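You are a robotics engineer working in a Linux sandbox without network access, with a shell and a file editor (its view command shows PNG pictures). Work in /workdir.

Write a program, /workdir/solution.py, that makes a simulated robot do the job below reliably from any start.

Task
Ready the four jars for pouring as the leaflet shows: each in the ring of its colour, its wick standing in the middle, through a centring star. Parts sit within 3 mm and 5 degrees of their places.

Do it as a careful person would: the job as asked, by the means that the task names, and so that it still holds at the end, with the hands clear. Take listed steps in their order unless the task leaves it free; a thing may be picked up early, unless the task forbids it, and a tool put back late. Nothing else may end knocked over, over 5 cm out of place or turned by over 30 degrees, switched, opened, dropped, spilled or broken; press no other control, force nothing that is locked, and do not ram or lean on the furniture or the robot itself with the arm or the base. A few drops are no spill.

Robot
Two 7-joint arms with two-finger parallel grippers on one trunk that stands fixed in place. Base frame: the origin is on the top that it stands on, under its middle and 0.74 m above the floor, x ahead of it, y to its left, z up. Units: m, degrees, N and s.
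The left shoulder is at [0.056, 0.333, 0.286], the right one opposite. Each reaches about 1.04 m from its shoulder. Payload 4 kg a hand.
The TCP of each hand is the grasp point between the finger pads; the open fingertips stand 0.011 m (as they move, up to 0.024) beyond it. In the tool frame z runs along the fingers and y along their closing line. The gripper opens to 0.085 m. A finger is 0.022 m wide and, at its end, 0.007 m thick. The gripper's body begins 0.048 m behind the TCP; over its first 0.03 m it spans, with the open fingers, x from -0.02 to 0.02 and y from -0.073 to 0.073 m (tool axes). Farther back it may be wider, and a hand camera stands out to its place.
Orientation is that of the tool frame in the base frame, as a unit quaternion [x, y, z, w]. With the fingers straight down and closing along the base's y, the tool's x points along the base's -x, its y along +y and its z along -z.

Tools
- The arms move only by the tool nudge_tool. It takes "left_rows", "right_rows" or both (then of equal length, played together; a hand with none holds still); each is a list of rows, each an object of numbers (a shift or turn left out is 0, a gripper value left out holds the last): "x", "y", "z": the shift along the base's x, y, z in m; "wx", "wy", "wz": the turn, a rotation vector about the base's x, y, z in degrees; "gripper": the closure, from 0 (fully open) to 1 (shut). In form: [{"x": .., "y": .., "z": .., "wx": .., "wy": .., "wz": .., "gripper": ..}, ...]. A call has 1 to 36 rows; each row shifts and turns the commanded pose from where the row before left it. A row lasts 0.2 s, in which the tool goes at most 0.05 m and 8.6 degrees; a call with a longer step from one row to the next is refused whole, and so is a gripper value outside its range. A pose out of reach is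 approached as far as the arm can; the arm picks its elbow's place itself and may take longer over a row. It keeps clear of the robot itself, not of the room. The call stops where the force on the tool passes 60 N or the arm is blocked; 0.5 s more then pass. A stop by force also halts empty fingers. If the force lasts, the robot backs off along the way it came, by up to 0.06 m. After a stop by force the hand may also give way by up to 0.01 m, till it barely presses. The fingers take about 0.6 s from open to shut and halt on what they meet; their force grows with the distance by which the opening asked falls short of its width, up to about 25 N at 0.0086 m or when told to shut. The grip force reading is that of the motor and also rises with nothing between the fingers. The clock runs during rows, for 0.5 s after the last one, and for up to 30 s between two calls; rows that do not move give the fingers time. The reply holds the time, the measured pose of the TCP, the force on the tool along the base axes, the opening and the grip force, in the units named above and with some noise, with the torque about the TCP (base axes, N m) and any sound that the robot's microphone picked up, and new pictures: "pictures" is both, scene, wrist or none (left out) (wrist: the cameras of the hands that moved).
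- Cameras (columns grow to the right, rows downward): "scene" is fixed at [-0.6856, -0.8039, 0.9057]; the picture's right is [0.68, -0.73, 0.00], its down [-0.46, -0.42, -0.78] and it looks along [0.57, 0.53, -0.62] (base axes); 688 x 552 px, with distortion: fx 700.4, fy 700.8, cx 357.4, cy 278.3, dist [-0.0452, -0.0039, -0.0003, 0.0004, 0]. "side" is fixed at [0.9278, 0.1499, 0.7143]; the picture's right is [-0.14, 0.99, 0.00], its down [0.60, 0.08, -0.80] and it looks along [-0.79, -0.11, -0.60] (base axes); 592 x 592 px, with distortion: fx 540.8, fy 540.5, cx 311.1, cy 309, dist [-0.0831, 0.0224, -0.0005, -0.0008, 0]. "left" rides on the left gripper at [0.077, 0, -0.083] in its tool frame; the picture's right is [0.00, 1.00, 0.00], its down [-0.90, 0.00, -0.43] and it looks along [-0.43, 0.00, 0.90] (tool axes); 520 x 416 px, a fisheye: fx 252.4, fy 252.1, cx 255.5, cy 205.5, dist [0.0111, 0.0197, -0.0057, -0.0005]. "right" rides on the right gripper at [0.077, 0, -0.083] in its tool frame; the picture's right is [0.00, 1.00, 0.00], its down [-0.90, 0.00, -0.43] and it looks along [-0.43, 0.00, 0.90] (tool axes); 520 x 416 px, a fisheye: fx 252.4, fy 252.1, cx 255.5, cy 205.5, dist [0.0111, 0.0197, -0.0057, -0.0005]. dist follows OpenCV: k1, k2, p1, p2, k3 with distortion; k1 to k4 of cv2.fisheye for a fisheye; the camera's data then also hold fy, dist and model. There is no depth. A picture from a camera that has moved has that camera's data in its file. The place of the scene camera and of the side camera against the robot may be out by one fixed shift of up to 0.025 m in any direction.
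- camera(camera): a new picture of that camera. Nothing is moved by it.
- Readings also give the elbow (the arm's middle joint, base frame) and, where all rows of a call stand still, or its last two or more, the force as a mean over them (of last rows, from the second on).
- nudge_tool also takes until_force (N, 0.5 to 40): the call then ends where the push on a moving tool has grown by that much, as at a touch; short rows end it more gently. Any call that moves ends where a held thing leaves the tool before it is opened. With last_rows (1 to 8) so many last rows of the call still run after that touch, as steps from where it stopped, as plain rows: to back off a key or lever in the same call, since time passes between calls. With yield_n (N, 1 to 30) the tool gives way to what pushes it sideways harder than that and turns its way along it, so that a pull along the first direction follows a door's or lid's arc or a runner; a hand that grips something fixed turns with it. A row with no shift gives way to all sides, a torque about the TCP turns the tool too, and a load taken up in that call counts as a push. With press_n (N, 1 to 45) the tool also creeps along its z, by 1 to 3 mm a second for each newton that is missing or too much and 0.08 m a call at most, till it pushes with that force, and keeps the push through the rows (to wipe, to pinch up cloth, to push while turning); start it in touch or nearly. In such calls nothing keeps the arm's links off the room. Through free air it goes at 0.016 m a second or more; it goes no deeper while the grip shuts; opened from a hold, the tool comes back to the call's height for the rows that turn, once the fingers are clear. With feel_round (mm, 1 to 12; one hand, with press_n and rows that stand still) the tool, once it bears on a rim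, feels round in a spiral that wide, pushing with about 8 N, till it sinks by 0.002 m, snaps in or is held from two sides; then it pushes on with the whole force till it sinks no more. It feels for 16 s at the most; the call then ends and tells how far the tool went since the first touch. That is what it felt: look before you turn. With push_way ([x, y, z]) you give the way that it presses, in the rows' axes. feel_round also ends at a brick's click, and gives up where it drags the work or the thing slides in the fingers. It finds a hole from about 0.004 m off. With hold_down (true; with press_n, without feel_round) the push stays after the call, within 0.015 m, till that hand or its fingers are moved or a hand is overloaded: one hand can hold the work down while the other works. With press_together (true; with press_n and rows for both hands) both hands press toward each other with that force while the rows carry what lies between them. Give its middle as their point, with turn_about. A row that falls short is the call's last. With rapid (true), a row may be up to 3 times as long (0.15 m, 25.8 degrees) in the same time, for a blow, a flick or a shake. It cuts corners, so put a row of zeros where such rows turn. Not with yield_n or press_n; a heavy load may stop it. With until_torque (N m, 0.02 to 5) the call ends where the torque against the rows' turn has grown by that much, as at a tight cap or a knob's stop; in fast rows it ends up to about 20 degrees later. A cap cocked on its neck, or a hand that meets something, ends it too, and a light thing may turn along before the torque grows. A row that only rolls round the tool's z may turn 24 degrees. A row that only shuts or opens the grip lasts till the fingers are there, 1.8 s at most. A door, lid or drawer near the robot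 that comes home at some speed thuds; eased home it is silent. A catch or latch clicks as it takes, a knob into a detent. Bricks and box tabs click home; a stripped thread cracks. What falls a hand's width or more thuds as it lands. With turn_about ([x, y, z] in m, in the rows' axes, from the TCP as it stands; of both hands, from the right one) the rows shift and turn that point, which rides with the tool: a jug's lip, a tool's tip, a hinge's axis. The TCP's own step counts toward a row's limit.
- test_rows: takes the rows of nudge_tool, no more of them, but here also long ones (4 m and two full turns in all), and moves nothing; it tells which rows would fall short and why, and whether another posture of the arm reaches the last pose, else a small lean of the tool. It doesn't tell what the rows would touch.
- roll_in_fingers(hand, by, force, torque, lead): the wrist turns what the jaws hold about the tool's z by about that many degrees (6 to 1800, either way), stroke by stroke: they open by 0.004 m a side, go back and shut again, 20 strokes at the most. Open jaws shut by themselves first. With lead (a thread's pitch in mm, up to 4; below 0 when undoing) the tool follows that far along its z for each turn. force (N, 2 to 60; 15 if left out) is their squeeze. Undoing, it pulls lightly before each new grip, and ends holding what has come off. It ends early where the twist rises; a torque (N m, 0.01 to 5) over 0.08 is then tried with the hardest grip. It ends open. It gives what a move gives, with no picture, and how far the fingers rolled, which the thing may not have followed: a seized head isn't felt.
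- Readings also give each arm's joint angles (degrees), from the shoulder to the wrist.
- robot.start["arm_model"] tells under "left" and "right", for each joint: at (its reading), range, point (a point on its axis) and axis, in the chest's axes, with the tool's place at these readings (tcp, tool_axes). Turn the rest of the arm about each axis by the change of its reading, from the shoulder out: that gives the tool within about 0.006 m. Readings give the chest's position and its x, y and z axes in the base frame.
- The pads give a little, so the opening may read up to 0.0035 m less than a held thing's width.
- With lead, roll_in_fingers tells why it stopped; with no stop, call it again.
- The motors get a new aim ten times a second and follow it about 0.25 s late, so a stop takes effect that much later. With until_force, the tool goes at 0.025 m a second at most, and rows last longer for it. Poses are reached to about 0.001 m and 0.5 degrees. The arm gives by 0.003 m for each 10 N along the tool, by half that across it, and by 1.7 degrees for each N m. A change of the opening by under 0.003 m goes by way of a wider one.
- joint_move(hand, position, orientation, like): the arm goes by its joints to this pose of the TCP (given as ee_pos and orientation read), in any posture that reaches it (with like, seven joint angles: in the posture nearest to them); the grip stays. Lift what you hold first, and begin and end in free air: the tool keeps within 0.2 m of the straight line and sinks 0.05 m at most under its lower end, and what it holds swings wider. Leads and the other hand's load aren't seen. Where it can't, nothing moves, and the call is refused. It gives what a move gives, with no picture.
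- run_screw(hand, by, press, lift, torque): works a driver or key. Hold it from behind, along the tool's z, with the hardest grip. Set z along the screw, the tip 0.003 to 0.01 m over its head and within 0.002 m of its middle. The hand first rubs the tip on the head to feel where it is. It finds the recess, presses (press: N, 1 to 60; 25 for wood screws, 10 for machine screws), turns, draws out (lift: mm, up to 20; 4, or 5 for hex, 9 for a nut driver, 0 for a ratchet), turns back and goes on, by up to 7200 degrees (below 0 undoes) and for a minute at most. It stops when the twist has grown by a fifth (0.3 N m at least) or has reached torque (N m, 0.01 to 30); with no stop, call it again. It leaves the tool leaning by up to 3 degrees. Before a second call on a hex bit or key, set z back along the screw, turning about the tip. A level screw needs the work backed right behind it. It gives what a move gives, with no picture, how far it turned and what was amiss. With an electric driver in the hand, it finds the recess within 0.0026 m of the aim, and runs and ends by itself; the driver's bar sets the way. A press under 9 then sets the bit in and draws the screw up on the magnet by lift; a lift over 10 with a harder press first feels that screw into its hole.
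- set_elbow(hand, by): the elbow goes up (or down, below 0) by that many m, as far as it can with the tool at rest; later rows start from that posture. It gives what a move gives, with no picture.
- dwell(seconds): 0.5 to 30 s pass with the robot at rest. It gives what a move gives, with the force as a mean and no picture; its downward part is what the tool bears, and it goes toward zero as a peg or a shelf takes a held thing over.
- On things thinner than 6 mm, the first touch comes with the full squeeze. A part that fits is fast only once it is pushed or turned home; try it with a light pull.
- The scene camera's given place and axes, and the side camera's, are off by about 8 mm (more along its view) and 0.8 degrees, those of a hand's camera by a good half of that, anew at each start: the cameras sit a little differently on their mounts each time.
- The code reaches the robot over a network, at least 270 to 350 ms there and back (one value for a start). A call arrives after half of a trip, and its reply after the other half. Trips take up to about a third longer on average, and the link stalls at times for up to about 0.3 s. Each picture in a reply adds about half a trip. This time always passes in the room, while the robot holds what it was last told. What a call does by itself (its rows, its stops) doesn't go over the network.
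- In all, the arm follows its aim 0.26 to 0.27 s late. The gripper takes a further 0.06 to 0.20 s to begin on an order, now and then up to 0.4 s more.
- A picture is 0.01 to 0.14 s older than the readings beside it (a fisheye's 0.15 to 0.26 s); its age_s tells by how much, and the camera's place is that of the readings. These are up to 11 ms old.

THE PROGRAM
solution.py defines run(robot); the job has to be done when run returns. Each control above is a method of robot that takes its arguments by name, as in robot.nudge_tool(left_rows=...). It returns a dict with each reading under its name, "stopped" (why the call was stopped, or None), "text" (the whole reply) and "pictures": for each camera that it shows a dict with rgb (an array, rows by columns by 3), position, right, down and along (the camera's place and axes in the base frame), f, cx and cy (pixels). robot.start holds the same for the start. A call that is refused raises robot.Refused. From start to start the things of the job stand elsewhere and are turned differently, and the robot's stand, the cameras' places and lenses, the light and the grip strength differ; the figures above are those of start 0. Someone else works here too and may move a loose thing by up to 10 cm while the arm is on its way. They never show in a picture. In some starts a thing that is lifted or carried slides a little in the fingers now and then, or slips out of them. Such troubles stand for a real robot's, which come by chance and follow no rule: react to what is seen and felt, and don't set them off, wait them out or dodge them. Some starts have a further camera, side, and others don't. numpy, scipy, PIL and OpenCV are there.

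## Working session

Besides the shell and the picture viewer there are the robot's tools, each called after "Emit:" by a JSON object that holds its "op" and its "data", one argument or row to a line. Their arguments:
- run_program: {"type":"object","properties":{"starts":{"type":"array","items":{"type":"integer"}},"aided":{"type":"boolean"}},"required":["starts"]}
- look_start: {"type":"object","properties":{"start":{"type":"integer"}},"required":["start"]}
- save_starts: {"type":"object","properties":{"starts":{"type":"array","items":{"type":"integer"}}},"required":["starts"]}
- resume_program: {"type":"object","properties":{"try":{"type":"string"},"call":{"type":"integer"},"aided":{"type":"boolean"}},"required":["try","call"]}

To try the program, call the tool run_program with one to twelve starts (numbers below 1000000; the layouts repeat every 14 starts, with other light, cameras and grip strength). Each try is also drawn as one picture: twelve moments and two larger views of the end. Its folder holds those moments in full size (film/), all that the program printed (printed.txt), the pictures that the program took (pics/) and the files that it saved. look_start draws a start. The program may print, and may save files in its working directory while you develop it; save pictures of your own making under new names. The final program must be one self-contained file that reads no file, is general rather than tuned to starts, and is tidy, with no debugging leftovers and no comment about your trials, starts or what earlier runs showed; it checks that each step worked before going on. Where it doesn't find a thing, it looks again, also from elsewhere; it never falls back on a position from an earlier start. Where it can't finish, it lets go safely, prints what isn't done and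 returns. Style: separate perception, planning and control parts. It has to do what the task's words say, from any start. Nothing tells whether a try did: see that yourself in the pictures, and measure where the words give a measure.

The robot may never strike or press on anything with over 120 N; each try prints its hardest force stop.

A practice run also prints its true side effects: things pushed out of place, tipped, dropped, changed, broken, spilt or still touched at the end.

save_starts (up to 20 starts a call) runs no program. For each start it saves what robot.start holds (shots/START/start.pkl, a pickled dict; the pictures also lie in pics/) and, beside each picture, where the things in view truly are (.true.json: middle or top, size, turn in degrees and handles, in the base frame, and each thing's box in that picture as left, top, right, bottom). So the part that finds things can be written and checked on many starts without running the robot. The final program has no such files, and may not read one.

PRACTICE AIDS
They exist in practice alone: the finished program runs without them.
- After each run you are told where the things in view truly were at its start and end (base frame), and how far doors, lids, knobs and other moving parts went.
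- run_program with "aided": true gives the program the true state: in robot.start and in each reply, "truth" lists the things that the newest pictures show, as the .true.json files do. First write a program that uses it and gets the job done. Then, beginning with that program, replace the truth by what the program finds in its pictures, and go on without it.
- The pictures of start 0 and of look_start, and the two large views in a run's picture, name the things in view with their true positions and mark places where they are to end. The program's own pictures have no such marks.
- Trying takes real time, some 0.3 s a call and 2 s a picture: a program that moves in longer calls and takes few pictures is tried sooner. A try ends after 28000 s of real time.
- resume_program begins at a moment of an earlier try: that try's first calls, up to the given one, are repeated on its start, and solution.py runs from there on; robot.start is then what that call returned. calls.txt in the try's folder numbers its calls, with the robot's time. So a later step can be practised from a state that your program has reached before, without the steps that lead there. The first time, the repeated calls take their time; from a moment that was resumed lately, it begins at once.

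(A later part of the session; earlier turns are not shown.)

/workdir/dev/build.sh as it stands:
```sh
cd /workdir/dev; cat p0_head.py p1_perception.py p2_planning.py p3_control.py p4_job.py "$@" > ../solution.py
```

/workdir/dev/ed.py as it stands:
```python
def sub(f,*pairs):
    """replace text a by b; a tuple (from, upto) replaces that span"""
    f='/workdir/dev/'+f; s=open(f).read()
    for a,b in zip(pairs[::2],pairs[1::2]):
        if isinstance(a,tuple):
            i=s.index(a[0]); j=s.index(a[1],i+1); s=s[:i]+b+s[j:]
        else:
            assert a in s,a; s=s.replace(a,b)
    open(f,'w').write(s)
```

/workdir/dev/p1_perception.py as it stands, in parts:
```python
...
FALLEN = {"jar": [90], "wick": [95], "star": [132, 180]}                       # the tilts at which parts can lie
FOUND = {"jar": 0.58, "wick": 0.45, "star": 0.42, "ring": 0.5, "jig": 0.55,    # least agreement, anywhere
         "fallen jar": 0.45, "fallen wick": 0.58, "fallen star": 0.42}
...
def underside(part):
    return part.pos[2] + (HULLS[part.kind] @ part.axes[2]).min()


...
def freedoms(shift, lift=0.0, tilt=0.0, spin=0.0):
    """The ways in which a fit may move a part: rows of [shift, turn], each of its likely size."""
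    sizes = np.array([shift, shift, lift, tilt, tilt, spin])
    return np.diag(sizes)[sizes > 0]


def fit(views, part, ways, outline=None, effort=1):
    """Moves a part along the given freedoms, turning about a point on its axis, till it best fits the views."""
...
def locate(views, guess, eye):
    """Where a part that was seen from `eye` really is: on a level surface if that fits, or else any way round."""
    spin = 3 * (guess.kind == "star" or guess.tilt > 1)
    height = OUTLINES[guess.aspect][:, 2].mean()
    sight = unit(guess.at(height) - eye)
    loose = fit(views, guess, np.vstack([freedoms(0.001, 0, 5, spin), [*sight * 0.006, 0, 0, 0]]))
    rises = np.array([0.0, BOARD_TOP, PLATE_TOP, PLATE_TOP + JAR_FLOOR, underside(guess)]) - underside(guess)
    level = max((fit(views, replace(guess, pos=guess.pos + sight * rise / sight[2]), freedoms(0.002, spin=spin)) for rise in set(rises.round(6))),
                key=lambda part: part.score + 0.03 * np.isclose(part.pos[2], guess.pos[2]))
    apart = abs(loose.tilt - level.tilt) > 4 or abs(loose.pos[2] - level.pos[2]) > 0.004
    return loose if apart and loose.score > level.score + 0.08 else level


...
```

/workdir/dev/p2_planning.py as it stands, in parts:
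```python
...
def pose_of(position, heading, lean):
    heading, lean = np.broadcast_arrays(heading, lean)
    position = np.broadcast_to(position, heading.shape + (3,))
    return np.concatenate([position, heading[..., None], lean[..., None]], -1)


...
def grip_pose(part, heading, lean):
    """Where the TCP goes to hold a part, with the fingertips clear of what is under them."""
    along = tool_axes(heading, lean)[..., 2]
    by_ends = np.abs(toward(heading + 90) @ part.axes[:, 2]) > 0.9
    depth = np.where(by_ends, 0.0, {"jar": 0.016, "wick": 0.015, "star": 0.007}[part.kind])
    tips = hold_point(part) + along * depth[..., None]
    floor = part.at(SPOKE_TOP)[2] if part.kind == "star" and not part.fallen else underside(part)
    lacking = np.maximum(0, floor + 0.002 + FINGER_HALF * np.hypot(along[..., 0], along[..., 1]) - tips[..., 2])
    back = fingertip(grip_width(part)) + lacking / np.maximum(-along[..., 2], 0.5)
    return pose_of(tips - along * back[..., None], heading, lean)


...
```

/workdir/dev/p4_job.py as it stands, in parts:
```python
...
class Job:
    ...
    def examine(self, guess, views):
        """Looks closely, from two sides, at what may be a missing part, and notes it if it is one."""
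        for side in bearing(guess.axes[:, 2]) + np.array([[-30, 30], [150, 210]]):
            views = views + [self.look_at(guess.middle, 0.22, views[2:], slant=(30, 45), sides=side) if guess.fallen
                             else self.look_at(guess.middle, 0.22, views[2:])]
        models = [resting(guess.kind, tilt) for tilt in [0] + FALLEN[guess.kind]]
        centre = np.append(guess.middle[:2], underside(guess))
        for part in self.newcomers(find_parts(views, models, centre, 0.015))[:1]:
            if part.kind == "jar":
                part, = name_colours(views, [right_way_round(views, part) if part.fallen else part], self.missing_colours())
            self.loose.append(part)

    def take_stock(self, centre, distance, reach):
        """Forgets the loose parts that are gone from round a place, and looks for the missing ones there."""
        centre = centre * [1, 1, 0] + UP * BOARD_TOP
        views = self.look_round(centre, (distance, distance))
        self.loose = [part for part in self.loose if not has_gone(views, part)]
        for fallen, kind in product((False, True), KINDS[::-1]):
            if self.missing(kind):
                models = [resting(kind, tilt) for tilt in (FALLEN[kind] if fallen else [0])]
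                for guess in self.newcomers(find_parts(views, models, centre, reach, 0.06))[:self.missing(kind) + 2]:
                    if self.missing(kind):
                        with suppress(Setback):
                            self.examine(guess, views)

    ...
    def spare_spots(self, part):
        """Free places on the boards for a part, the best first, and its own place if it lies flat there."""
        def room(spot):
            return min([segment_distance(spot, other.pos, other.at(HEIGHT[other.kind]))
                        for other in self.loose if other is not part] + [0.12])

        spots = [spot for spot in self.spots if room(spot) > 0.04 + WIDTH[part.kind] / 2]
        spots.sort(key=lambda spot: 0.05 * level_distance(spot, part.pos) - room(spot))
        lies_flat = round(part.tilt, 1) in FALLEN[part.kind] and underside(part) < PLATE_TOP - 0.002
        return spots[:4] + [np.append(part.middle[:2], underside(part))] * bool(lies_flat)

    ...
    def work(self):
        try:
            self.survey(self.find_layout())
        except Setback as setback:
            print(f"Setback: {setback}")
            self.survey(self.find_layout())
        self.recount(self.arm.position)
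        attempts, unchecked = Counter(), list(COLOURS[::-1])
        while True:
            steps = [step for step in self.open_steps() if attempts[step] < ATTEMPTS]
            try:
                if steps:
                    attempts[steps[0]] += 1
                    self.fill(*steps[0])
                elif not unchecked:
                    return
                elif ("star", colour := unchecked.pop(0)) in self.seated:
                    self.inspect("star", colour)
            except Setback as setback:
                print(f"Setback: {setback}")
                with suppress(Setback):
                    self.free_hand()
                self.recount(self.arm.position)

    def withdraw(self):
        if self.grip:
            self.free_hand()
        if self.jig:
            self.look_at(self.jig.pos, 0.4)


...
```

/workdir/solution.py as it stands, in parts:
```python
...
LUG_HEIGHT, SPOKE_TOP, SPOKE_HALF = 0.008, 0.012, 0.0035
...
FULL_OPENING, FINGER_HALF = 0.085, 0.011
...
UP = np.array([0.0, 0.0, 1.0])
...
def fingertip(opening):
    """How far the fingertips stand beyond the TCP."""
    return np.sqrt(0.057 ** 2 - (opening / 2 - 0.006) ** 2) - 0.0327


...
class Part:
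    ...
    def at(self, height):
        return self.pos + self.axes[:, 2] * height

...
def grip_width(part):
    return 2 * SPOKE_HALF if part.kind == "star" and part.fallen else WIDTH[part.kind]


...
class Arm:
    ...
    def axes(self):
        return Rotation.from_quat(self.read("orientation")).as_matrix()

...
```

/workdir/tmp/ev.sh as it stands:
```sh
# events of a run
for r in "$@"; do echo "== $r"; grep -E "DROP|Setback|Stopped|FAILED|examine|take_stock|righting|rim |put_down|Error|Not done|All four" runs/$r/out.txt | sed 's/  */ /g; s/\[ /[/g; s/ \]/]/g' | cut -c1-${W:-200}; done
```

```bash
cd /workdir/dev && python3 - <<'E'
from ed import sub
sub('p1_perception.py',
'''FOUND = {"jar": 0.58''','''LEANING = {"jar": [], "wick": [104], "star": [-25, 25]}                        # or lean on an edge
FOUND = {"jar": 0.58''',
'''    level = max((fit(views, replace(guess, pos=guess.pos + sight * rise / sight[2]), freedoms(0.002, spin=spin)) for rise in set(rises.round(6))),
''','''    starts = [replace(guess, pos=guess.pos + sight * rise / sight[2]) for rise in set(rises.round(6))]
    level = max((fit(views, start, freedoms(0.002, spin=spin)) for start in starts),
''')
sub('p2_planning.py',
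('    floor = part.at(SPOKE_TOP)[2] if','    return pose_of(tips - along * back'),
'''    on_spokes = part.kind == "star" and not part.fallen
    floor, normal = (part.at(SPOKE_TOP), part.axes[:, 2]) if on_spokes else (UP * underside(part), UP)
    lacking = 0.002 + FINGER_HALF * np.linalg.norm(np.cross(along, normal), axis=-1) - (tips - floor) @ normal
    back = fingertip(grip_width(part)) + np.maximum(lacking, 0) / np.maximum(-along @ normal, 0.5)
''')
sub('p4_job.py',
"for tilt in [0] + FALLEN[guess.kind]]","for tilt in [0] + FALLEN[guess.kind] + LEANING[guess.kind]]",
"for tilt in (FALLEN[kind] if fallen else [0])]","for tilt in (FALLEN[kind] + LEANING[kind] if fallen else [0])]",
"round(part.tilt, 1) in FALLEN[part.kind] and","any(abs(part.tilt - tilt) < 2 for tilt in FALLEN[part.kind]) and",
'''    except Setback as setback:
        print(f"Stopped: {setback}")
    finally:
        with suppress(Setback):
            job.withdraw()
''','''    except (Setback, ArithmeticError, LookupError, ValueError) as error:
        print(f"Stopped: {error!r}")
    with suppress(Setback):
        job.withdraw()
''')
E
cd .. && sh dev/build.sh log.py && python3 -m pyflakes solution.py 2>/dev/null | head; python3 -c "import solution" && timeout 550 python3 tmp/replay.py 010 2>&1 | tail -8 | cut -c1-200
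```

```text
0_start0 n12 0 err[-0.5  0.3  0. ] tt0 y-0.2> jar err0.5 s0.83 wick err0.6 s0.57 star err0.8 s0.63
_start18 n12 88 err[-0.3 -0.3  0. ] tt0 y0.2> jar err0.6 s0.82 wick err0.7 s0.62 star err1.2 s0.63
_start23 n12 0.89 err[0.3 0.2 0. ] tt0 y-0.5> jar err0.7 s0.78 wick err0.8 s0.64 star err0.5 s0.59
_start27 n12 87 err[-0.3 -0.   0. ] tt0 y0.2> jar err1.1 s0.75 wick err1.0 s0.61 star err1.4 s0.60
0_start6 n12 0.81 err[0.1 0.4 0. ] tt0 y-0.4> jar err0.7 s0.84 wick err0.8 s0.68 star err0.3 s0.67
0_start7 n11 s0.90 err[0.2 0.4 0. ] tt0 y0.1> jar err0.6 s0.81 wick err1.3 s0.61 star err1.5 s0.59
```

```bash
cd /workdir && head -20 runs/010_start7/out.txt | grep -c "^   <"; sed -n 14,18p runs/010_start7/out.txt | cut -c1-160
```

```text
17
35 69.0 take_stock [ 0.713 -0.271  0.193] 
   <star  [0.2092 0.2886 0.009 ] t0 s0.66 err[-0.3 -0.5  0. ] tt0 y-0.4> 
   <star  [0.111  0.2012 0.009 ] t0 s0.63 err[-0.1  0.3 -0. ] tt0 y-0.3> 
   <star  [0.2065 0.1931 0.009 ] t0 s0.61 err[-0.3  0.5  0. ] tt0 y0.1> 
   <star  [0.3047 0.2806 0.009 ] t0 s0.58 err[-1.2 -0.8  0. ] tt0 y-0.4> 
```

Emit:
{"op": "run_program", "data": {
  "starts": [100,101,102,103,104,105,106,107,108,109,110,111],
  "aided": true
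}}

```text
start 100: the program ran to its end; ended at 623 s after 391 calls; force stops 0; side effects: none; picture: runs/015_start100/film.png
truly, at the start (base frame, m): pouring jig middle [0.04, -0.131, 0.014], turned 41.0 degrees; class jar middle [-0.191, -0.33, 0.04], turned 31.0 degrees; tabbed wick middle [0.324, 0.008, 0.057], turned 37.0 degrees; centring star middle [0.376, 0.055, 0.022], turned 37.0 degrees; class jar middle [-0.223, -0.49, 0.04], turned 31.0 degrees; tabbed wick middle [0.284, 0.06, 0.057], turned 37.0 degrees; centring star middle [0.39, 0.148, 0.022], turned 62.0 degrees; class jar middle [-0.285, -0.388, 0.04], turned 31.0 degrees; tabbed wick middle [0.244, 0.113, 0.057], turned 37.0 degrees; centring star middle [0.293, 0.155, 0.022], turned 87.0 degrees; class jar middle [-0.129, -0.433, 0.04], turned 31.0 degrees; tabbed wick middle [0.204, 0.165, 0.057], turned 37.0 degrees; centring star middle [0.31, 0.247, 0.022], turned 112.0 degrees; wick board middle [0.316, 0.126, 0.005], turned 37.0 degrees
truly, at the end (base frame, m): pouring jig middle [0.04, -0.131, 0.014], turned 41.0 degrees; class jar middle [-0.051, -0.213, 0.045], turned -7.0 degrees; tabbed wick middle [0.007, -0.158, 0.069], turned 101.0 degrees; centring star middle [-0.053, -0.219, 0.081], turned 161.0 degrees; class jar middle [0.009, -0.158, 0.045], turned -57.0 degrees; tabbed wick middle [-0.052, -0.213, 0.069], turned 65.0 degrees; centring star middle [0.066, -0.1, 0.081], turned 42.0 degrees; class jar middle [0.07, -0.104, 0.045], turned -78.0 degrees; tabbed wick middle [0.07, -0.105, 0.069], turned 49.0 degrees; centring star middle [0.006, -0.164, 0.081], turned 161.0 degrees; class jar middle [0.132, -0.049, 0.045], turned -127.0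 degrees; tabbed wick middle [0.132, -0.049, 0.069], turned 38.0 degrees; centring star middle [0.131, -0.056, 0.081], turned 160.0 degrees; wicking leaflet middle [-0.225, 0.097, 0.133], turned 58.0 degrees
All four jars are ready for pouring.
real 1285 cpu 84

start 101: the program ran to its end; ended at 561 s after 346 calls; force stops 0; side effects: none; picture: runs/015_start101/film.png
truly, at the start (base frame, m): pouring jig middle [0.009, -0.2, 0.014], turned 45.0 degrees; class jar middle [-0.201, -0.351, 0.04], turned 41.0 degrees; tabbed wick middle [0.24, -0.055, 0.057], turned 43.0 degrees; centring star middle [0.287, -0.003, 0.022], turned 43.0 degrees; class jar middle [-0.205, -0.514, 0.04], turned 41.0 degrees; tabbed wick middle [0.195, -0.007, 0.057], turned 43.0 degrees; centring star middle [0.292, 0.091, 0.022], turned 68.0 degrees; class jar middle [-0.284, -0.423, 0.04], turned 41.0 degrees; tabbed wick middle [0.15, 0.041, 0.057], turned 43.0 degrees; centring star middle [0.195, 0.089, 0.022], turned 93.0 degrees; class jar middle [-0.122, -0.441, 0.04], turned 41.0 degrees; tabbed wick middle [0.105, 0.09, 0.057], turned 43.0 degrees; centring star middle [0.202, 0.182, 0.022], turned 118.0 degrees; wick board middle [0.221, 0.061, 0.005], turned 43.0 degrees
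truly, at the end (base frame, m): pouring jig middle [0.009, -0.2, 0.014], turned 45.0 degrees; class jar middle [-0.077, -0.287, 0.045], turned 26.0 degrees; tabbed wick middle [-0.02, -0.23, 0.069], turned 117.0 degrees; centring star middle [-0.078, -0.293, 0.081], turned 165.0 degrees; class jar middle [-0.02, -0.229, 0.045], turned -34.0 degrees; tabbed wick middle [-0.077, -0.286, 0.069], turned 97.0 degrees; centring star middle [0.034, -0.166, 0.081], turned 45.0 degrees; class jar middle [0.038, -0.171, 0.045], turned -64.0 degrees; tabbed wick middle [0.038, -0.171, 0.069], turned 50.0 degrees; centring star middle [-0.022, -0.235, 0.081], turned 166.0 degrees; class jar middle [0.097, -0.113, 0.045], turned -74.0 degrees; tabbed wick middle [0.097, -0.114, 0.069], turned 39.0 degrees; centring star middle [0.094, -0.12, 0.081], turned 164.0 degrees; jar board middle [-0.203, -0.432, 0.005], turned 41.0 degrees
All four jars are ready for pouring.
real 1193 cpu 70

start 102: the program ran to its end; ended at 591 s after 354 calls; force stops 0; side effects: none; picture: runs/015_start102/film.png
truly, at the start (base frame, m): pouring jig middle [-0.003, -0.185, 0.014], turned 47.0 degrees; class jar middle [-0.223, -0.337, 0.04], turned 49.0 degrees; tabbed wick middle [0.269, -0.049, 0.057], turned 49.0 degrees; centring star middle [0.31, 0.008, 0.022], turned 49.0 degrees; class jar middle [-0.206, -0.499, 0.04], turned 49.0 degrees; tabbed wick middle [0.219, -0.006, 0.057], turned 49.0 degrees; centring star middle [0.305, 0.102, 0.022], turned 74.0 degrees; class jar middle [-0.296, -0.419, 0.04], turned 49.0 degrees; tabbed wick middle [0.169, 0.037, 0.057], turned 49.0 degrees; centring star middle [0.209, 0.089, 0.022], turned 99.0 degrees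; class jar middle [-0.133, -0.416, 0.04], turned 49.0 degrees; tabbed wick middle [0.119, 0.081, 0.057], turned 49.0 degrees; centring star middle [0.206, 0.183, 0.022], turned 124.0 degrees; wick board middle [0.237, 0.065, 0.005], turned 49.0 degrees
truly, at the end (base frame, m): pouring jig middle [-0.003, -0.185, 0.014], turned 47.0 degrees; class jar middle [-0.088, -0.276, 0.045], turned 35.0 degrees; tabbed wick middle [0.079, -0.097, 0.069], turned 85.0 degrees; centring star middle [-0.034, -0.222, 0.081], turned 167.0 degrees; class jar middle [-0.032, -0.215, 0.045], turned -24.0 degrees; tabbed wick middle [-0.032, -0.214, 0.069], turned 109.0 degrees; centring star middle [0.019, -0.151, 0.081], turned 48.0 degrees; class jar middle [0.024, -0.156, 0.045], turned -64.0 degrees; tabbed wick middle [-0.088, -0.275, 0.069], turned 109.0 degrees; centring star middle [-0.09, -0.282, 0.081], turned 167.0 degrees; class jar middle [0.08, -0.096, 0.045], turned -75.0 degrees; tabbed wick middle [0.024, -0.155, 0.069], turned 66.0 degrees; centring star middle [0.078, -0.102, 0.081], turned 166.0 degrees; wicking leaflet middle [-0.287, 0.034, 0.133], turned 42.0 degrees; jar board middle [-0.215, -0.418, 0.005], turned 49.0 degrees
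All four jars are ready for pouring.
real 1202 cpu 82

start 103: the program ran to its end; ended at 567 s after 370 calls; force stops 0; side effects: none; picture: runs/015_start103/film.png
truly, at the start (base frame, m): pouring jig middle [0.496, -0.004, 0.014], turned 130.0 degrees; class jar middle [0.69, -0.256, 0.04], turned 125.0 degrees; tabbed wick middle [0.366, 0.239, 0.057], turned 139.0 degrees; centring star middle [0.309, 0.281, 0.022], turned 139.0 degrees; class jar middle [0.851, -0.277, 0.04], turned 125.0 degrees; tabbed wick middle [0.322, 0.19, 0.057], turned 139.0 degrees; centring star middle [0.215, 0.276, 0.022], turned 164.0 degrees; class jar middle [0.753, -0.346, 0.04], turned 125.0 degrees; tabbed wick middle [0.279, 0.14, 0.057], turned 139.0 degrees; centring star middle [0.227, 0.18, 0.022], turned -171.0 degrees; class jar middle [0.788, -0.187, 0.04], turned 125.0 degrees; tabbed wick middle [0.235, 0.09, 0.057], turned 139.0 degrees; centring star middle [0.134, 0.177, 0.022], turned -146.0 degrees; wicking leaflet middle [0.269, -0.225, 0.133], turned 136.0 degrees; wick board middle [0.252, 0.208, 0.005], turned 139.0 degrees
truly, at the end (base frame, m): pouring jig middle [0.496, -0.004, 0.014], turned 130.0 degrees; class jar middle [0.575, -0.098, 0.045], turned 135.0 degrees; tabbed wick middle [0.469, 0.028, 0.069], turned 119.0 degrees; centring star middle [0.517, -0.039, 0.081], turned 129.0 degrees; class jar middle [0.522, -0.034, 0.045], turned -165.0 degrees; tabbed wick middle [0.522, -0.035, 0.069], turned 108.0 degrees; centring star middle [0.465, 0.025, 0.081], turned 129.0 degrees; class jar middle [0.469, 0.029, 0.045], turned -145.0 degrees; tabbed wick middle [0.575, -0.097, 0.069], turned 99.0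 degrees; centring star middle [0.569, -0.102, 0.081], turned 131.0 degrees; class jar middle [0.417, 0.091, 0.045], turned 165.0 degrees; tabbed wick middle [0.417, 0.091, 0.069], turned 120.0 degrees; centring star middle [0.422, 0.088, 0.081], turned -111.0 degrees; wicking leaflet middle [0.269, -0.225, 0.133], turned 136.0 degrees; wick board middle [0.252, 0.208, 0.005], turned 139.0 degrees
All four jars are ready for pouring.
real 1156 cpu 61

start 104: the program ran to its end; ended at 688 s after 422 calls; force stops 0; side effects: none; picture: runs/015_start104/film.png
truly, at the start (base frame, m): pouring jig middle [0.058, -0.133, 0.014], turned 56.0 degrees; class jar middle [-0.175, -0.324, 0.04], turned 44.0 degrees; tabbed wick middle [0.31, -0.036, 0.057], turned 37.0 degrees; centring star middle [0.362, 0.011, 0.022], turned 37.0 degrees; class jar middle [-0.17, -0.487, 0.04], turned 44.0 degrees; tabbed wick middle [0.271, 0.017, 0.057], turned 37.0 degrees; centring star middle [0.377, 0.103, 0.022], turned 62.0 degrees; class jar middle [-0.254, -0.401, 0.04], turned 44.0 degrees; tabbed wick middle [0.231, 0.07, 0.057], turned 37.0 degrees; centring star middle [0.281, 0.112, 0.022], turned 87.0 degrees; class jar middle [-0.091, -0.41, 0.04], turned 44.0 degrees; tabbed wick middle [0.192, 0.123, 0.057], turned 37.0 degrees; centring star middle [0.298, 0.204, 0.022], turned 112.0 degrees; wick board middle [0.303, 0.082, 0.005], turned 37.0 degrees
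truly, at the end (base frame, m): pouring jig middle [0.058, -0.133, 0.014], turned 56.0 degrees; class jar middle [-0.011, -0.234, 0.045], turned 9.0 degrees; tabbed wick middle [-0.013, -0.233, 0.069], turned 150.0 degrees; centring star middle [-0.017, -0.229, 0.081], turned 53.0 degrees; class jar middle [0.035, -0.167, 0.045], turned -80.0 degrees; tabbed wick middle [0.034, -0.166, 0.069], turned 54.0 degrees; centring star middle [0.075, -0.095, 0.081], turned 56.0 degrees; class jar middle [0.081, -0.1, 0.045], turned -59.0 degrees; tabbed wick middle [0.081, -0.1, 0.069], turned 42.0 degrees; centring star middle [0.034, -0.173, 0.081], turned 177.0 degrees; class jar middle [0.127, -0.032, 0.045], turned -69.0 degrees; tabbed wick middle [0.127, -0.032, 0.069], turned 40.0 degrees; centring star middle [0.127, -0.038, 0.081], turned 175.0 degrees; wicking leaflet middle [-0.239, 0.046, 0.133], turned 33.0 degrees
All four jars are ready for pouring.
real 1485 cpu 104

start 105: the program ran to its end; ended at 557 s after 387 calls; force stops 0; side effects: none; picture: runs/015_start105/film.png
truly, at the start (base frame, m): pouring jig middle [0.5, 0.015, 0.014], turned 133.0 degrees; class jar middle [0.646, -0.247, 0.04], turned 137.0 degrees; tabbed wick middle [0.352, 0.229, 0.057], turned 132.0 degrees; centring star middle [0.301, 0.277, 0.022], turned 132.0 degrees; class jar middle [0.808, -0.234, 0.04], turned 137.0 degrees; tabbed wick middle [0.303, 0.185, 0.057], turned 132.0 degrees; centring star middle [0.207, 0.283, 0.022], turned 157.0 degrees; class jar middle [0.726, -0.322, 0.04], turned 137.0 degrees; tabbed wick middle [0.254, 0.141, 0.057], turned 132.0 degrees; centring star middle [0.207, 0.186, 0.022], turned -178.0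 degrees; class jar middle [0.728, -0.159, 0.04], turned 137.0 degrees; tabbed wick middle [0.205, 0.097, 0.057], turned 132.0 degrees; centring star middle [0.114, 0.195, 0.022], turned -153.0 degrees; wicking leaflet middle [0.273, -0.226, 0.133], turned 140.0 degrees; wick board middle [0.235, 0.211, 0.005], turned 132.0 degrees
truly, at the end (base frame, m): pouring jig middle [0.5, 0.015, 0.014], turned 133.0 degrees; class jar middle [0.585, -0.074, 0.045], turned 150.0 degrees; tabbed wick middle [0.585, -0.073, 0.069], turned 96.0 degrees; centring star middle [0.58, -0.078, 0.081], turned 134.0 degrees; class jar middle [0.529, -0.014, 0.045], turned 120.0 degrees; tabbed wick middle [0.527, -0.013, 0.069], turned 97.0 degrees; centring star middle [0.48, 0.044, 0.081], turned -108.0 degrees; class jar middle [0.473, 0.045, 0.045], turned -110.0 degrees; tabbed wick middle [0.472, 0.045, 0.069], turned 106.0 degrees; centring star middle [0.523, -0.018, 0.081], turned 134.0 degrees; class jar middle [0.416, 0.106, 0.045], turned 170.0 degrees; tabbed wick middle [0.416, 0.105, 0.069], turned 116.0 degrees; centring star middle [0.423, 0.103, 0.081], turned -106.0 degrees; wicking leaflet middle [0.273, -0.226, 0.133], turned 140.0 degrees
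All four jars are ready for pouring.
real 1118 cpu 59

start 106: the program ran to its end; ended at 591 s after 402 calls; force stops 0; side effects: none; picture: runs/015_start106/film.png
truly, at the start (base frame, m): pouring jig middle [0.5, -0.01, 0.014], turned 117.0 degrees; class jar middle [0.678, -0.243, 0.04], turned 134.0 degrees; tabbed wick middle [0.371, 0.238, 0.057], turned 130.0 degrees; centring star middle [0.32, 0.287, 0.022], turned 130.0 degrees; class jar middle [0.84, -0.238, 0.04], turned 134.0 degrees; tabbed wick middle [0.32, 0.195, 0.057], turned 130.0 degrees; centring star middle [0.227, 0.296, 0.022], turned 155.0 degrees; class jar middle [0.755, -0.322, 0.04], turned 134.0 degrees; tabbed wick middle [0.27, 0.153, 0.057], turned 130.0 degrees; centring star middle [0.225, 0.199, 0.022], turned -180.0 degrees; class jar middle [0.764, -0.159, 0.04], turned 134.0 degrees; tabbed wick middle [0.219, 0.11, 0.057], turned 130.0 degrees; centring star middle [0.132, 0.211, 0.022], turned -155.0 degrees; wicking leaflet middle [0.247, -0.183, 0.133], turned 129.0 degrees; wick board middle [0.253, 0.223, 0.005], turned 130.0 degrees
truly, at the end (base frame, m): pouring jig middle [0.5, -0.01, 0.014], turned 117.0 degrees; class jar middle [0.556, -0.119, 0.045], turned 130.0 degrees; tabbed wick middle [0.48, 0.028, 0.069], turned 111.0 degrees; centring star middle [0.513, -0.049, 0.081], turned 116.0 degrees; class jar middle [0.52, -0.046, 0.045], turned -158.0 degrees; tabbed wick middle [0.555, -0.119, 0.069], turned 91.0 degrees; centring star middle [0.475, 0.024, 0.081], turned 118.0 degrees; class jar middle [0.481, 0.027, 0.045], turned -158.0 degrees; tabbed wick middle [0.52, -0.046, 0.069], turned 100.0 degrees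; centring star middle [0.549, -0.123, 0.081], turned 119.0 degrees; class jar middle [0.443, 0.101, 0.045], turned 172.0 degrees; tabbed wick middle [0.444, 0.101, 0.069], turned 106.0 degrees; centring star middle [0.448, 0.097, 0.081], turned -123.0 degrees; wicking leaflet middle [0.247, -0.183, 0.133], turned 129.0 degrees
All four jars are ready for pouring.
real 1216 cpu 63

start 107: the program ran to its end; ended at 596 s after 395 calls; force stops 0; side effects: none; picture: runs/015_start107/film.png
truly, at the start (base frame, m): pouring jig middle [0.481, -0.03, 0.014], turned 134.0 degrees; class jar middle [0.676, -0.274, 0.04], turned 141.0 degrees; tabbed wick middle [0.37, 0.246, 0.057], turned 134.0 degrees; centring star middle [0.317, 0.291, 0.022], turned 134.0 degrees; class jar middle [0.837, -0.25, 0.04], turned 141.0 degrees; tabbed wick middle [0.322, 0.2, 0.057], turned 134.0 degrees; centring star middle [0.223, 0.295, 0.022], turned 159.0 degrees; class jar middle [0.761, -0.343, 0.04], turned 141.0 degrees; tabbed wick middle [0.275, 0.154, 0.057], turned 134.0 degrees; centring star middle [0.227, 0.198, 0.022], turned -176.0 degrees; class jar middle [0.752, -0.181, 0.04], turned 141.0 degrees; tabbed wick middle [0.227, 0.109, 0.057], turned 134.0 degrees; centring star middle [0.133, 0.204, 0.022], turned -151.0 degrees; wicking leaflet middle [0.252, -0.194, 0.133], turned 143.0 degrees; wick board middle [0.254, 0.224, 0.005], turned 134.0 degrees
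truly, at the end (base frame, m): pouring jig middle [0.481, -0.03, 0.014], turned 134.0 degrees; class jar middle [0.566, -0.118, 0.045], turned 144.0 degrees; tabbed wick middle [0.396, 0.058, 0.069], turned 120.0 degrees; centring star middle [0.504, -0.064, 0.081], turned 134.0 degrees; class jar middle [0.51, -0.06, 0.045], turned -156.0 degrees; tabbed wick middle [0.509, -0.059, 0.069], turned 102.0 degrees; centring star middle [0.449, -0.005, 0.081], turned 133.0 degrees; class jar middle [0.454, 0.0, 0.045], turned -116.0 degrees; tabbed wick middle [0.566, -0.117, 0.069], turned 99.0 degrees; centring star middle [0.56, -0.123, 0.081], turned 135.0 degrees; class jar middle [0.397, 0.059, 0.045], turned 175.0 degrees; tabbed wick middle [0.453, 0.0, 0.069], turned 109.0 degrees; centring star middle [0.402, 0.056, 0.081], turned -106.0 degrees; wicking leaflet middle [0.252, -0.194, 0.133], turned 143.0 degrees
All four jars are ready for pouring.
real 1199 cpu 62

start 108: the program ran to its end; ended at 572 s after 385 calls; force stops 0; side effects: none; picture: runs/015_start108/film.png
truly, at the start (base frame, m): pouring jig middle [0.527, 0.033, 0.014], turned 151.0 degrees; class jar middle [0.64, -0.337, 0.04], turned 134.0 degrees; tabbed wick middle [0.373, 0.25, 0.057], turned 134.0 degrees; centring star middle [0.32, 0.296, 0.022], turned 134.0 degrees; class jar middle [0.803, -0.334, 0.04], turned 134.0 degrees; tabbed wick middle [0.326, 0.204, 0.057], turned 134.0 degrees; centring star middle [0.226, 0.299, 0.022], turned 159.0 degrees; class jar middle [0.716, -0.417, 0.04], turned 134.0 degrees; tabbed wick middle [0.278, 0.158, 0.057], turned 134.0 degrees; centring star middle [0.23, 0.202, 0.022], turned -176.0 degrees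; class jar middle [0.727, -0.254, 0.04], turned 134.0 degrees; tabbed wick middle [0.231, 0.112, 0.057], turned 134.0 degrees; centring star middle [0.137, 0.208, 0.022], turned -151.0 degrees; wicking leaflet middle [0.273, -0.214, 0.133], turned 134.0 degrees; wick board middle [0.257, 0.228, 0.005], turned 134.0 degrees
truly, at the end (base frame, m): pouring jig middle [0.527, 0.033, 0.014], turned 151.0 degrees; class jar middle [0.635, -0.026, 0.045], turned 164.0 degrees; tabbed wick middle [0.636, -0.027, 0.069], turned 106.0 degrees; centring star middle [0.632, -0.032, 0.081], turned 152.0 degrees; class jar middle [0.564, 0.013, 0.045], turned 155.0 degrees; tabbed wick middle [0.563, 0.013, 0.069], turned 105.0 degrees; centring star middle [0.488, 0.047, 0.081], turned 151.0 degrees; class jar middle [0.491, 0.053, 0.045], turned 165.0 degrees; tabbed wick middle [0.492, 0.052, 0.069], turned 107.0 degrees; centring star middle [0.56, 0.006, 0.081], turned 151.0 degrees; class jar middle [0.42, 0.093, 0.045], turned 174.0 degrees; tabbed wick middle [0.419, 0.093, 0.069], turned 117.0 degrees; centring star middle [0.426, 0.093, 0.081], turned -89.0 degrees; wicking leaflet middle [0.273, -0.214, 0.133], turned 134.0 degrees
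All four jars are ready for pouring.
real 1165 cpu 55

start 109: the program ran to its end; ended at 737 s after 445 calls; force stops 0; side effects: none; picture: runs/015_start109/film.png
truly, at the start (base frame, m): pouring jig middle [0.053, -0.126, 0.014], turned 39.0 degrees; class jar middle [-0.201, -0.301, 0.04], turned 41.0 degrees; tabbed wick middle [0.315, -0.011, 0.057], turned 48.0 degrees; centring star middle [0.358, 0.045, 0.022], turned 48.0 degrees; class jar middle [-0.205, -0.464, 0.04], turned 41.0 degrees; tabbed wick middle [0.267, 0.033, 0.057], turned 48.0 degrees; centring star middle [0.354, 0.139, 0.022], turned 73.0 degrees; class jar middle [-0.284, -0.373, 0.04], turned 41.0 degrees; tabbed wick middle [0.218, 0.077, 0.057], turned 48.0 degrees; centring star middle [0.258, 0.128, 0.022], turned 98.0 degrees; class jar middle [-0.122, -0.391, 0.04], turned 41.0 degrees; tabbed wick middle [0.169, 0.122, 0.057], turned 48.0 degrees; centring star middle [0.257, 0.222, 0.022], turned 123.0 degrees; wick board middle [0.286, 0.103, 0.005], turned 48.0 degrees
truly, at the end (base frame, m): pouring jig middle [0.053, -0.126, 0.014], turned 39.0 degrees; class jar middle [-0.041, -0.205, 0.045], turned 10.0 degrees; tabbed wick middle [0.149, -0.048, 0.069], turned 67.0 degrees; centring star middle [0.016, -0.148, 0.081], turned 39.0 degrees; class jar middle [0.021, -0.153, 0.045], turned -79.0 degrees; tabbed wick middle [0.021, -0.153, 0.069], turned 28.0 degrees; centring star middle [0.083, -0.106, 0.081], turned 160.0 degrees; class jar middle [0.085, -0.1, 0.045], turned -59.0 degrees; tabbed wick middle [-0.042, -0.204, 0.069], turned 79.0 degrees; centring star middle [-0.045, -0.211, 0.081], turned 160.0 degrees;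 class jar middle [0.149, -0.048, 0.045], turned -88.0 degrees; tabbed wick middle [0.084, -0.1, 0.069], turned 47.0 degrees; centring star middle [0.146, -0.053, 0.081], turned 159.0 degrees; wicking leaflet middle [-0.163, 0.09, 0.133], turned 44.0 degrees
All four jars are ready for pouring.
real 1521 cpu 128

start 110: the program ran to its end; ended at 583 s after 383 calls; force stops 0; side effects: none; picture: runs/015_start110/film.png
truly, at the start (base frame, m): pouring jig middle [0.527, 0.028, 0.014], turned 149.0 degrees; class jar middle [0.69, -0.255, 0.04], turned 126.0 degrees; tabbed wick middle [0.357, 0.246, 0.057], turned 131.0 degrees; centring star middle [0.305, 0.294, 0.022], turned 131.0 degrees; class jar middle [0.852, -0.274, 0.04], turned 126.0 degrees; tabbed wick middle [0.307, 0.203, 0.057], turned 131.0 degrees; centring star middle [0.212, 0.302, 0.022], turned 156.0 degrees; class jar middle [0.754, -0.344, 0.04], turned 126.0 degrees; tabbed wick middle [0.258, 0.159, 0.057], turned 131.0 degrees; centring star middle [0.211, 0.205, 0.022], turned -179.0 degrees; class jar middle [0.787, -0.185, 0.04], turned 126.0 degrees; tabbed wick middle [0.208, 0.115, 0.057], turned 131.0 degrees; centring star middle [0.118, 0.215, 0.022], turned -154.0 degrees; wicking leaflet middle [0.259, -0.184, 0.133], turned 137.0 degrees; wick board middle [0.239, 0.23, 0.005], turned 131.0 degrees
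truly, at the end (base frame, m): pouring jig middle [0.527, 0.028, 0.014], turned 149.0 degrees; class jar middle [0.633, -0.036, 0.045], turned 145.0 degrees; tabbed wick middle [0.633, -0.036, 0.069], turned 103.0 degrees; centring star middle [0.629, -0.041, 0.081], turned 149.0 degrees; class jar middle [0.562, 0.008, 0.045], turned 125.0 degrees; tabbed wick middle [0.562, 0.008, 0.069], turned 100.0 degrees; centring star middle [0.499, 0.049, 0.081], turned -91.0 degrees; class jar middle [0.493, 0.048, 0.045], turned 156.0 degrees; tabbed wick middle [0.493, 0.05, 0.069], turned 100.0 degrees; centring star middle [0.559, 0.001, 0.081], turned 150.0 degrees; class jar middle [0.421, 0.091, 0.045], turned 166.0 degrees; tabbed wick middle [0.421, 0.09, 0.069], turned 126.0 degrees; centring star middle [0.427, 0.09, 0.081], turned -93.0 degrees; wicking leaflet middle [0.259, -0.184, 0.133], turned 137.0 degrees
All four jars are ready for pouring.
real 1153 cpu 52

start 111: the program ran to its end; ended at 575 s after 367 calls; force stops 0; side effects: none; picture: runs/015_start111/film.png
truly, at the start (base frame, m): pouring jig middle [0.055, -0.136, 0.014], turned 43.0 degrees; class jar middle [-0.207, -0.311, 0.04], turned 49.0 degrees; tabbed wick middle [0.323, -0.008, 0.057], turned 48.0 degrees; centring star middle [0.365, 0.049, 0.022], turned 48.0 degrees; class jar middle [-0.188, -0.472, 0.04], turned 49.0 degrees; tabbed wick middle [0.274, 0.036, 0.057], turned 48.0 degrees; centring star middle [0.361, 0.143, 0.022], turned 73.0 degrees; class jar middle [-0.279, -0.394, 0.04], turned 49.0 degrees; tabbed wick middle [0.225, 0.08, 0.057], turned 48.0 degrees; centring star middle [0.265, 0.131, 0.022], turned 98.0 degrees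; class jar middle [-0.116, -0.389, 0.04], turned 49.0 degrees; tabbed wick middle [0.176, 0.124, 0.057], turned 48.0 degrees; centring star middle [0.263, 0.225, 0.022], turned 123.0 degrees; wick board middle [0.293, 0.107, 0.005], turned 48.0 degrees
truly, at the end (base frame, m): pouring jig middle [0.055, -0.136, 0.014], turned 43.0 degrees; class jar middle [-0.034, -0.221, 0.045], turned 12.0 degrees; tabbed wick middle [0.145, -0.053, 0.069], turned 72.0 degrees; centring star middle [0.021, -0.16, 0.081], turned 42.0 degrees; class jar middle [0.025, -0.164, 0.045], turned -68.0 degrees; tabbed wick middle [0.026, -0.164, 0.069], turned 62.0 degrees; centring star middle [0.084, -0.115, 0.081], turned 163.0 degrees; class jar middle [0.085, -0.108, 0.045], turned -58.0 degrees; tabbed wick middle [-0.035, -0.219, 0.069], turned 42.0 degrees; centring star middle [-0.036, -0.227, 0.081], turned 164.0 degrees; class jar middle [0.144, -0.052, 0.045], turned -107.0 degrees; tabbed wick middle [0.084, -0.109, 0.069], turned 82.0 degrees; centring star middle [0.143, -0.058, 0.081], turned 162.0 degrees; wicking leaflet middle [-0.242, 0.081, 0.133], turned 45.0 degrees
All four jars are ready for pouring.
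real 1163 cpu 67
```

```bash
cd /workdir; rm -rf dev_bak3; cp -r dev dev_bak3; cat tmp/stat.py | head -30; python3 tmp/stat.py 015 | cut -c1-200; grep -h -E "Setback|Stopped" runs/015_*/out.txt | cut -c1-100 | sort | uniq -c; ls runs/015_start100
```

```text
import sys,re,glob,numpy as np
np.set_printoptions(suppress=True,precision=2,linewidth=200)
R={}
for f in sorted(sum([glob.glob(f'/workdir/runs/{a}_*/out.txt') for a in sys.argv[1:]],[])):
    k=None
    for l in open(f):
        if m:=re.search(r' pick (\w+) \[',l): k=m[1]
        if m:=re.search(r'(line_up|inspect) <(\w+).* t(\d+) s(\S+) err\[(.*?)\] tt(\d+)(?: y(\S+)>)?',l):
            e=np.array(m[5].split(),float); R.setdefault(m[1]+' '+m[2],[]).append([np.hypot(*e[:2]),abs(e[2]),abs(int(m[3])-int(m[6])),abs(float(m[7] or 0))])
        if m:=re.search(r'seen \[(.*?)\] (\S+) (\S+)',l): R.setdefault('seen '+k,[]).append([np.hypot(*np.array(m[1].split(),float)),abs(float(m[2])),-float(m[3])])
        if m:=re.search(r' lower (-?\d\S+)',l): R.setdefault('gap '+k,[]).append([abs(float(m[1]))*1e3])
for k in sorted(R): print(k,len(R[k]),*np.percentile(R[k],[50,90,100],axis=0).T)
gap jar 49 [0.1  0.52 5.1 ]
gap star 49 [0.1 0.3 1.3]
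gap wick 48 [0.1  0.53 2.6 ]
inspect jar 48 [0.47 0.85 1.36] [0. 0. 0.] [0. 0. 0.] [0. 0. 0.]
inspect star 96 [0.57 1.09 1.71] [0. 0. 0.] [0. 0. 0.] [0.25 0.6  0.9 ]
inspect wick 50 [0.74 1.25 1.34] [0. 0. 0.] [0. 0. 0.] [0. 0. 0.]
line_up jar 49 [0.51 0.95 2.4 ] [0.3 0.6 0.9] [0. 0. 1.] [0. 0. 0.]
line_up star 49 [0.42 0.79 1.12] [0.3  0.62 1.  ] [0. 1. 1.] [0.7 1.1 9.1]
line_up wick 48 [0.61 1.02 1.33] [0.25 0.63 1.  ] [0. 1. 1.] [0. 0. 0.]
seen jar 51 [0.81 1.36 5.7 ] [0. 0. 0.] [-0.74 -0.66 -0.05]
seen star 108 [0.82 1.36 1.82] [0.7  1.83 9.  ] [-0.4  -0.29 -0.15]
seen wick 52 [1.06 1.91 2.21] [0. 0. 0.] [-0.62 -0.55 -0.43]
      2 Setback: the jar is not where it was
      1 Setback: the jar of the blue ring does not sit right
      1 Setback: the star is not where it was
      1 Setback: the star of the green ring does not sit right
calls.txt
calls_full.txt
film
film.png
log.pkl
out.txt
pics
printed.txt
solution.py
```

```bash
cd /workdir && W=180 sh tmp/ev.sh 015_start104 015_start109 015_start100 015_start102 | head -60
```

```text
== 015_start104
35 74.3 pick FAILED <jar blue [-0.0913 -0.4101 0.009] t0 s0.76> <jar blue [0.1277 -0.0315 0.014] t0 s0.00>
Setback: the jar is not where it was
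50 97.2 examine <jar [-0.1602 -0.4027 0.009] t0 s0.79 err[-0.2 -0.7 0.] tt0> -> <jar blue [-0.1602 -0.4025 0.009] t0 s0.76 err[-0.2 -0.5 0.] tt0> 
50 97.2 take_stock [-0.093 -0.41 0.155] [0, 0, 0] 
328 539.0 inspect FAILED star green
Setback: the star of the green ring does not sit right
 righting <star green [0.0811 -0.0994 0.068] t0 s0.55 err[0.3 0.2 0.] tt0 y0.6> to [0.271 0.017 0.009] 0 0
342 568.4 put_down 
354 584.9 examine <star [0.2695 0.0167 0.009] t0 s0.67 err[0.5 0.3 -0.] tt0 y-0.2> -> <star [0.2695 0.0167 0.009] t0 s0.64 err[0.5 0.3 0.] tt0 y-0.1> 
354 584.9 take_stock [0.271 0.017 0.009] [0, 0, 0] 
All four jars are ready for pouring.
== 015_start109
44 92.0 examine <jar [-0.2049 -0.4636 0.009] t0 s0.84 err[0.1 0.4 0.] tt0> -> <jar orange [-0.2049 -0.4636 0.009] t0 s0.79 err[0.1 0.4 0.] tt0> 
50 105.5 examine <jar [-0.201 -0.3005 0.009] t0 s0.83 err[-0. 0.5 0.] tt0> -> <jar red [-0.201 -0.3008 0.009] t0 s0.75 err[-0. 0.2 0.] tt0> 
50 105.5 take_stock [-0.208 -0.396 0.195] [0, 0, 0] 
93 183.4 inspect FAILED jar blue
Setback: the jar of the blue ring does not sit right
 righting <jar blue [0.213 0.0069 0.0085] t20 s0.67 merr[0.5 1.1 -0.5] tt19 y-2> to [-0.122 -0.391 0.009] 0 0
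108 217.8 put_down 
120 235.5 examine <jar [-0.1208 -0.3929 0.009] t0 s0.84 err[0.2 0.1 0.] tt0> -> <jar blue [-0.1209 -0.3929 0.009] t0 s0.79 err[0.1 0.1 0.] tt0> 
120 235.5 take_stock [-0.122 -0.391 0.009] [0, 0, 0] 
All four jars are ready for pouring.
== 015_start100
333 532.2 pick FAILED <star [0.3158 0.2499 0.009] t0 s0.60> <star blue [0.1319 -0.0492 0.068] t0 s0.00>
Setback: the star is not where it was
348 554.1 examine <star [0.2935 0.1644 0.009] t0 s0.62 err[-0.1 -0.3 -0.] tt0 y-0.3> -> <star [0.2933 0.1645 0.009] t0 s0.55 err[-0.3 -0.3 0.] tt0 y-0.2> 
348 554.1 take_stock [0.317 0.251 0.156] [0, 0, 0] 
All four jars are ready for pouring.
== 015_start102
All four jars are ready for pouring.
```

```bash
cd /workdir && sed 's/  */ /g; s/\[ /[/g; s/ \]/]/g' runs/015_start109/out.txt | head -48 | cut -c1-190; echo; sed 's/  */ /g; s/\[ /[/g; s/ \]/]/g' runs/015_start104/out.txt | grep -B8 "inspect FAILED" | cut -c1-170
```

```text
4 7.8 find_layout <jig [0.045 -0.115 0.] t0 s0.90 err[-8. 11. 0.] tt0 y0.0> <board [0.29 0.115 0.009] t0 s0.77> <board [-0.215 -0.37 0.009] t0 s0.67> 
31 57.4 survey [67.222 -0.834 -71.309 -20.017 -20.278 87.442] <jig [0.053 -0.1262 0.] t0 s0.86 err[0. -0.2 0.] tt0 y0.5> 
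 <star [0.2645 0.1295 0.009] t0 s0.68 err[-0.1 0.6 0.] tt0 y0.0> 
 <star [0.3605 0.1374 0.009] t0 s0.65 err[0.2 0.3 0.] tt0 y0.2> 
 <star [0.3626 0.041 0.009] t0 s0.63 err[-0.3 0.4 -0.] tt0 y0.1> 
 <star [0.2623 0.2259 0.009] t0 s0.63 err[-0.2 0.3 -0.] tt0 y0.4> 
 <wick [0.1685 0.1213 0.009] t0 s0.77 err[-0.5 -0.7 0.] tt0> 
 <wick [0.2666 0.0331 0.009] t0 s0.76 err[-0.4 0.1 0.] tt0> 
 <wick [0.2176 0.0772 0.009] t0 s0.76 err[-0.4 0.2 0.] tt0> 
 <wick [0.3155 -0.0111 0.009] t0 s0.67 err[0.5 -0.1 0.] tt0> 
 <jar green [-0.284 -0.3732 0.009] t0 s0.84 err[-0. -0.2 0.] tt0> 
 <jar blue [-0.1219 -0.391 0.009] t0 s0.83 err[0.1 -0. 0.] tt0> 
44 92.0 examine <jar [-0.2049 -0.4636 0.009] t0 s0.84 err[0.1 0.4 0.] tt0> -> <jar orange [-0.2049 -0.4636 0.009] t0 s0.79 err[0.1 0.4 0.] tt0> 
50 105.5 examine <jar [-0.201 -0.3005 0.009] t0 s0.83 err[-0. 0.5 0.] tt0> -> <jar red [-0.201 -0.3008 0.009] t0 s0.75 err[-0. 0.2 0.] tt0> 
50 105.5 take_stock [-0.208 -0.396 0.195] [0, 0, 0] 
59 123.2 pick jar [-0.122 -0.391 0.009] [-0.181 0.024 -0.983] [-169. -16.] 
68 140.1 check_jig False
72 153.6 line_up <jar blue [0.2102 0.0052 0.0419] t0 s0.44 err[0.2 0.2 -0.1] tt0> [61. -16.] 0.0530 
82 166.4 lower -0.0051
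 seen [-3.5 -4.5] 0.0 0.22
 seen [-4.3 -1.8] 0.0 0.06
 seen [-3.3 -4.5] 0.0 0.05
93 183.4 inspect FAILED jar blue
Setback: the jar of the blue ring does not sit right
95 188.6 free_hand 
 righting <jar blue [0.213 0.0069 0.0085] t20 s0.67 merr[0.5 1.1 -0.5] tt19 y-2> to [-0.122 -0.391 0.009] 0 0
103 202.5 pick jar [0.213 0.007 0.008] [-2.49 -0.044 -0.672] [48. -0.] 
108 217.8 put_down 
120 235.5 examine <jar [-0.1208 -0.3929 0.009] t0 s0.84 err[0.2 0.1 0.] tt0> -> <jar blue [-0.1209 -0.3929 0.009] t0 s0.79 err[0.1 0.1 0.] tt0> 
120 235.5 take_stock [-0.122 -0.391 0.009] [0, 0, 0] 
120 235.5 set_aside 
129 254.2 pick jar [-0.121 -0.393 0.009] [-2.633 0.259 1.461] [-170. -16.] 
138 276.9 check_jig False
142 290.6 line_up <jar blue [0.1481 -0.0484 0.0419] t0 s0.46 err[-0.9 -1.4 0.9] tt0> [50. -16.] 0.0540 
146 297.1 lower 0.0009
 seen [1.3 0.1] 0.0 0.65
151 302.2 inspect <jar blue [0.1488 -0.0482 0.014] t0 s0.65 err[-0.2 -0.2 0.] tt0> 
162 321.5 pick jar [-0.284 -0.373 0.009] [-0.335 -0.125 -0.955] [-179. -8.] 
165 329.5 check_jig True
167 331.9 line_up <jar green [0.0832 -0.0997 0.0409] t0 s0.55 err[0.2 0.3 -0.1] tt1> [80. -8.] 0.0533 
171 337.9 lower 0.0001
 seen [0.2 0.] 0.0 0.77
176 343.2 inspect <jar green [0.0849 -0.1003 0.014] t0 s0.77 err[-0.1 -0.3 0.] tt0> 
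185 358.0 pick jar [-0.205 -0.464 0.009] [-2.856 -0.915 0.831] [171. -20.] 
188 364.5 check_jig True
190 367.0 line_up <jar orange [0.0202 -0.153 0.0398] t0 s0.41 err[0.2 -0. -0.2] tt0> [50. -20.] 0.0535 
194 372.9 lower 0.0000
 seen [-0.4 -0.4] 0.0 0.79

296 487.4 inspect <star orange [0.0347 -0.1667 0.068] t0 s0.32 err[0.3 -0.3 0.] tt0 y-0.6> 
305 502.4 pick star [0.383 0.1 0.009] [-0.044 -0.099 0.312] [76. -4.] 
308 507.0 check_jig True
310 509.4 line_up <star [0.0829 -0.0988 0.1226] t0 s0.71 err[0.2 -0.2 0.6] tt0 y9.1> [71. -4.] 0.0168 
317 519.9 lower 0.0001
 seen [-0.3 -0.3] -8.9 0.44
 seen [0.5 -0.3] -8.8 0.41
 seen [-0.1 -0.1] -9.0 0.5
328 539.0 inspect FAILED star green
```

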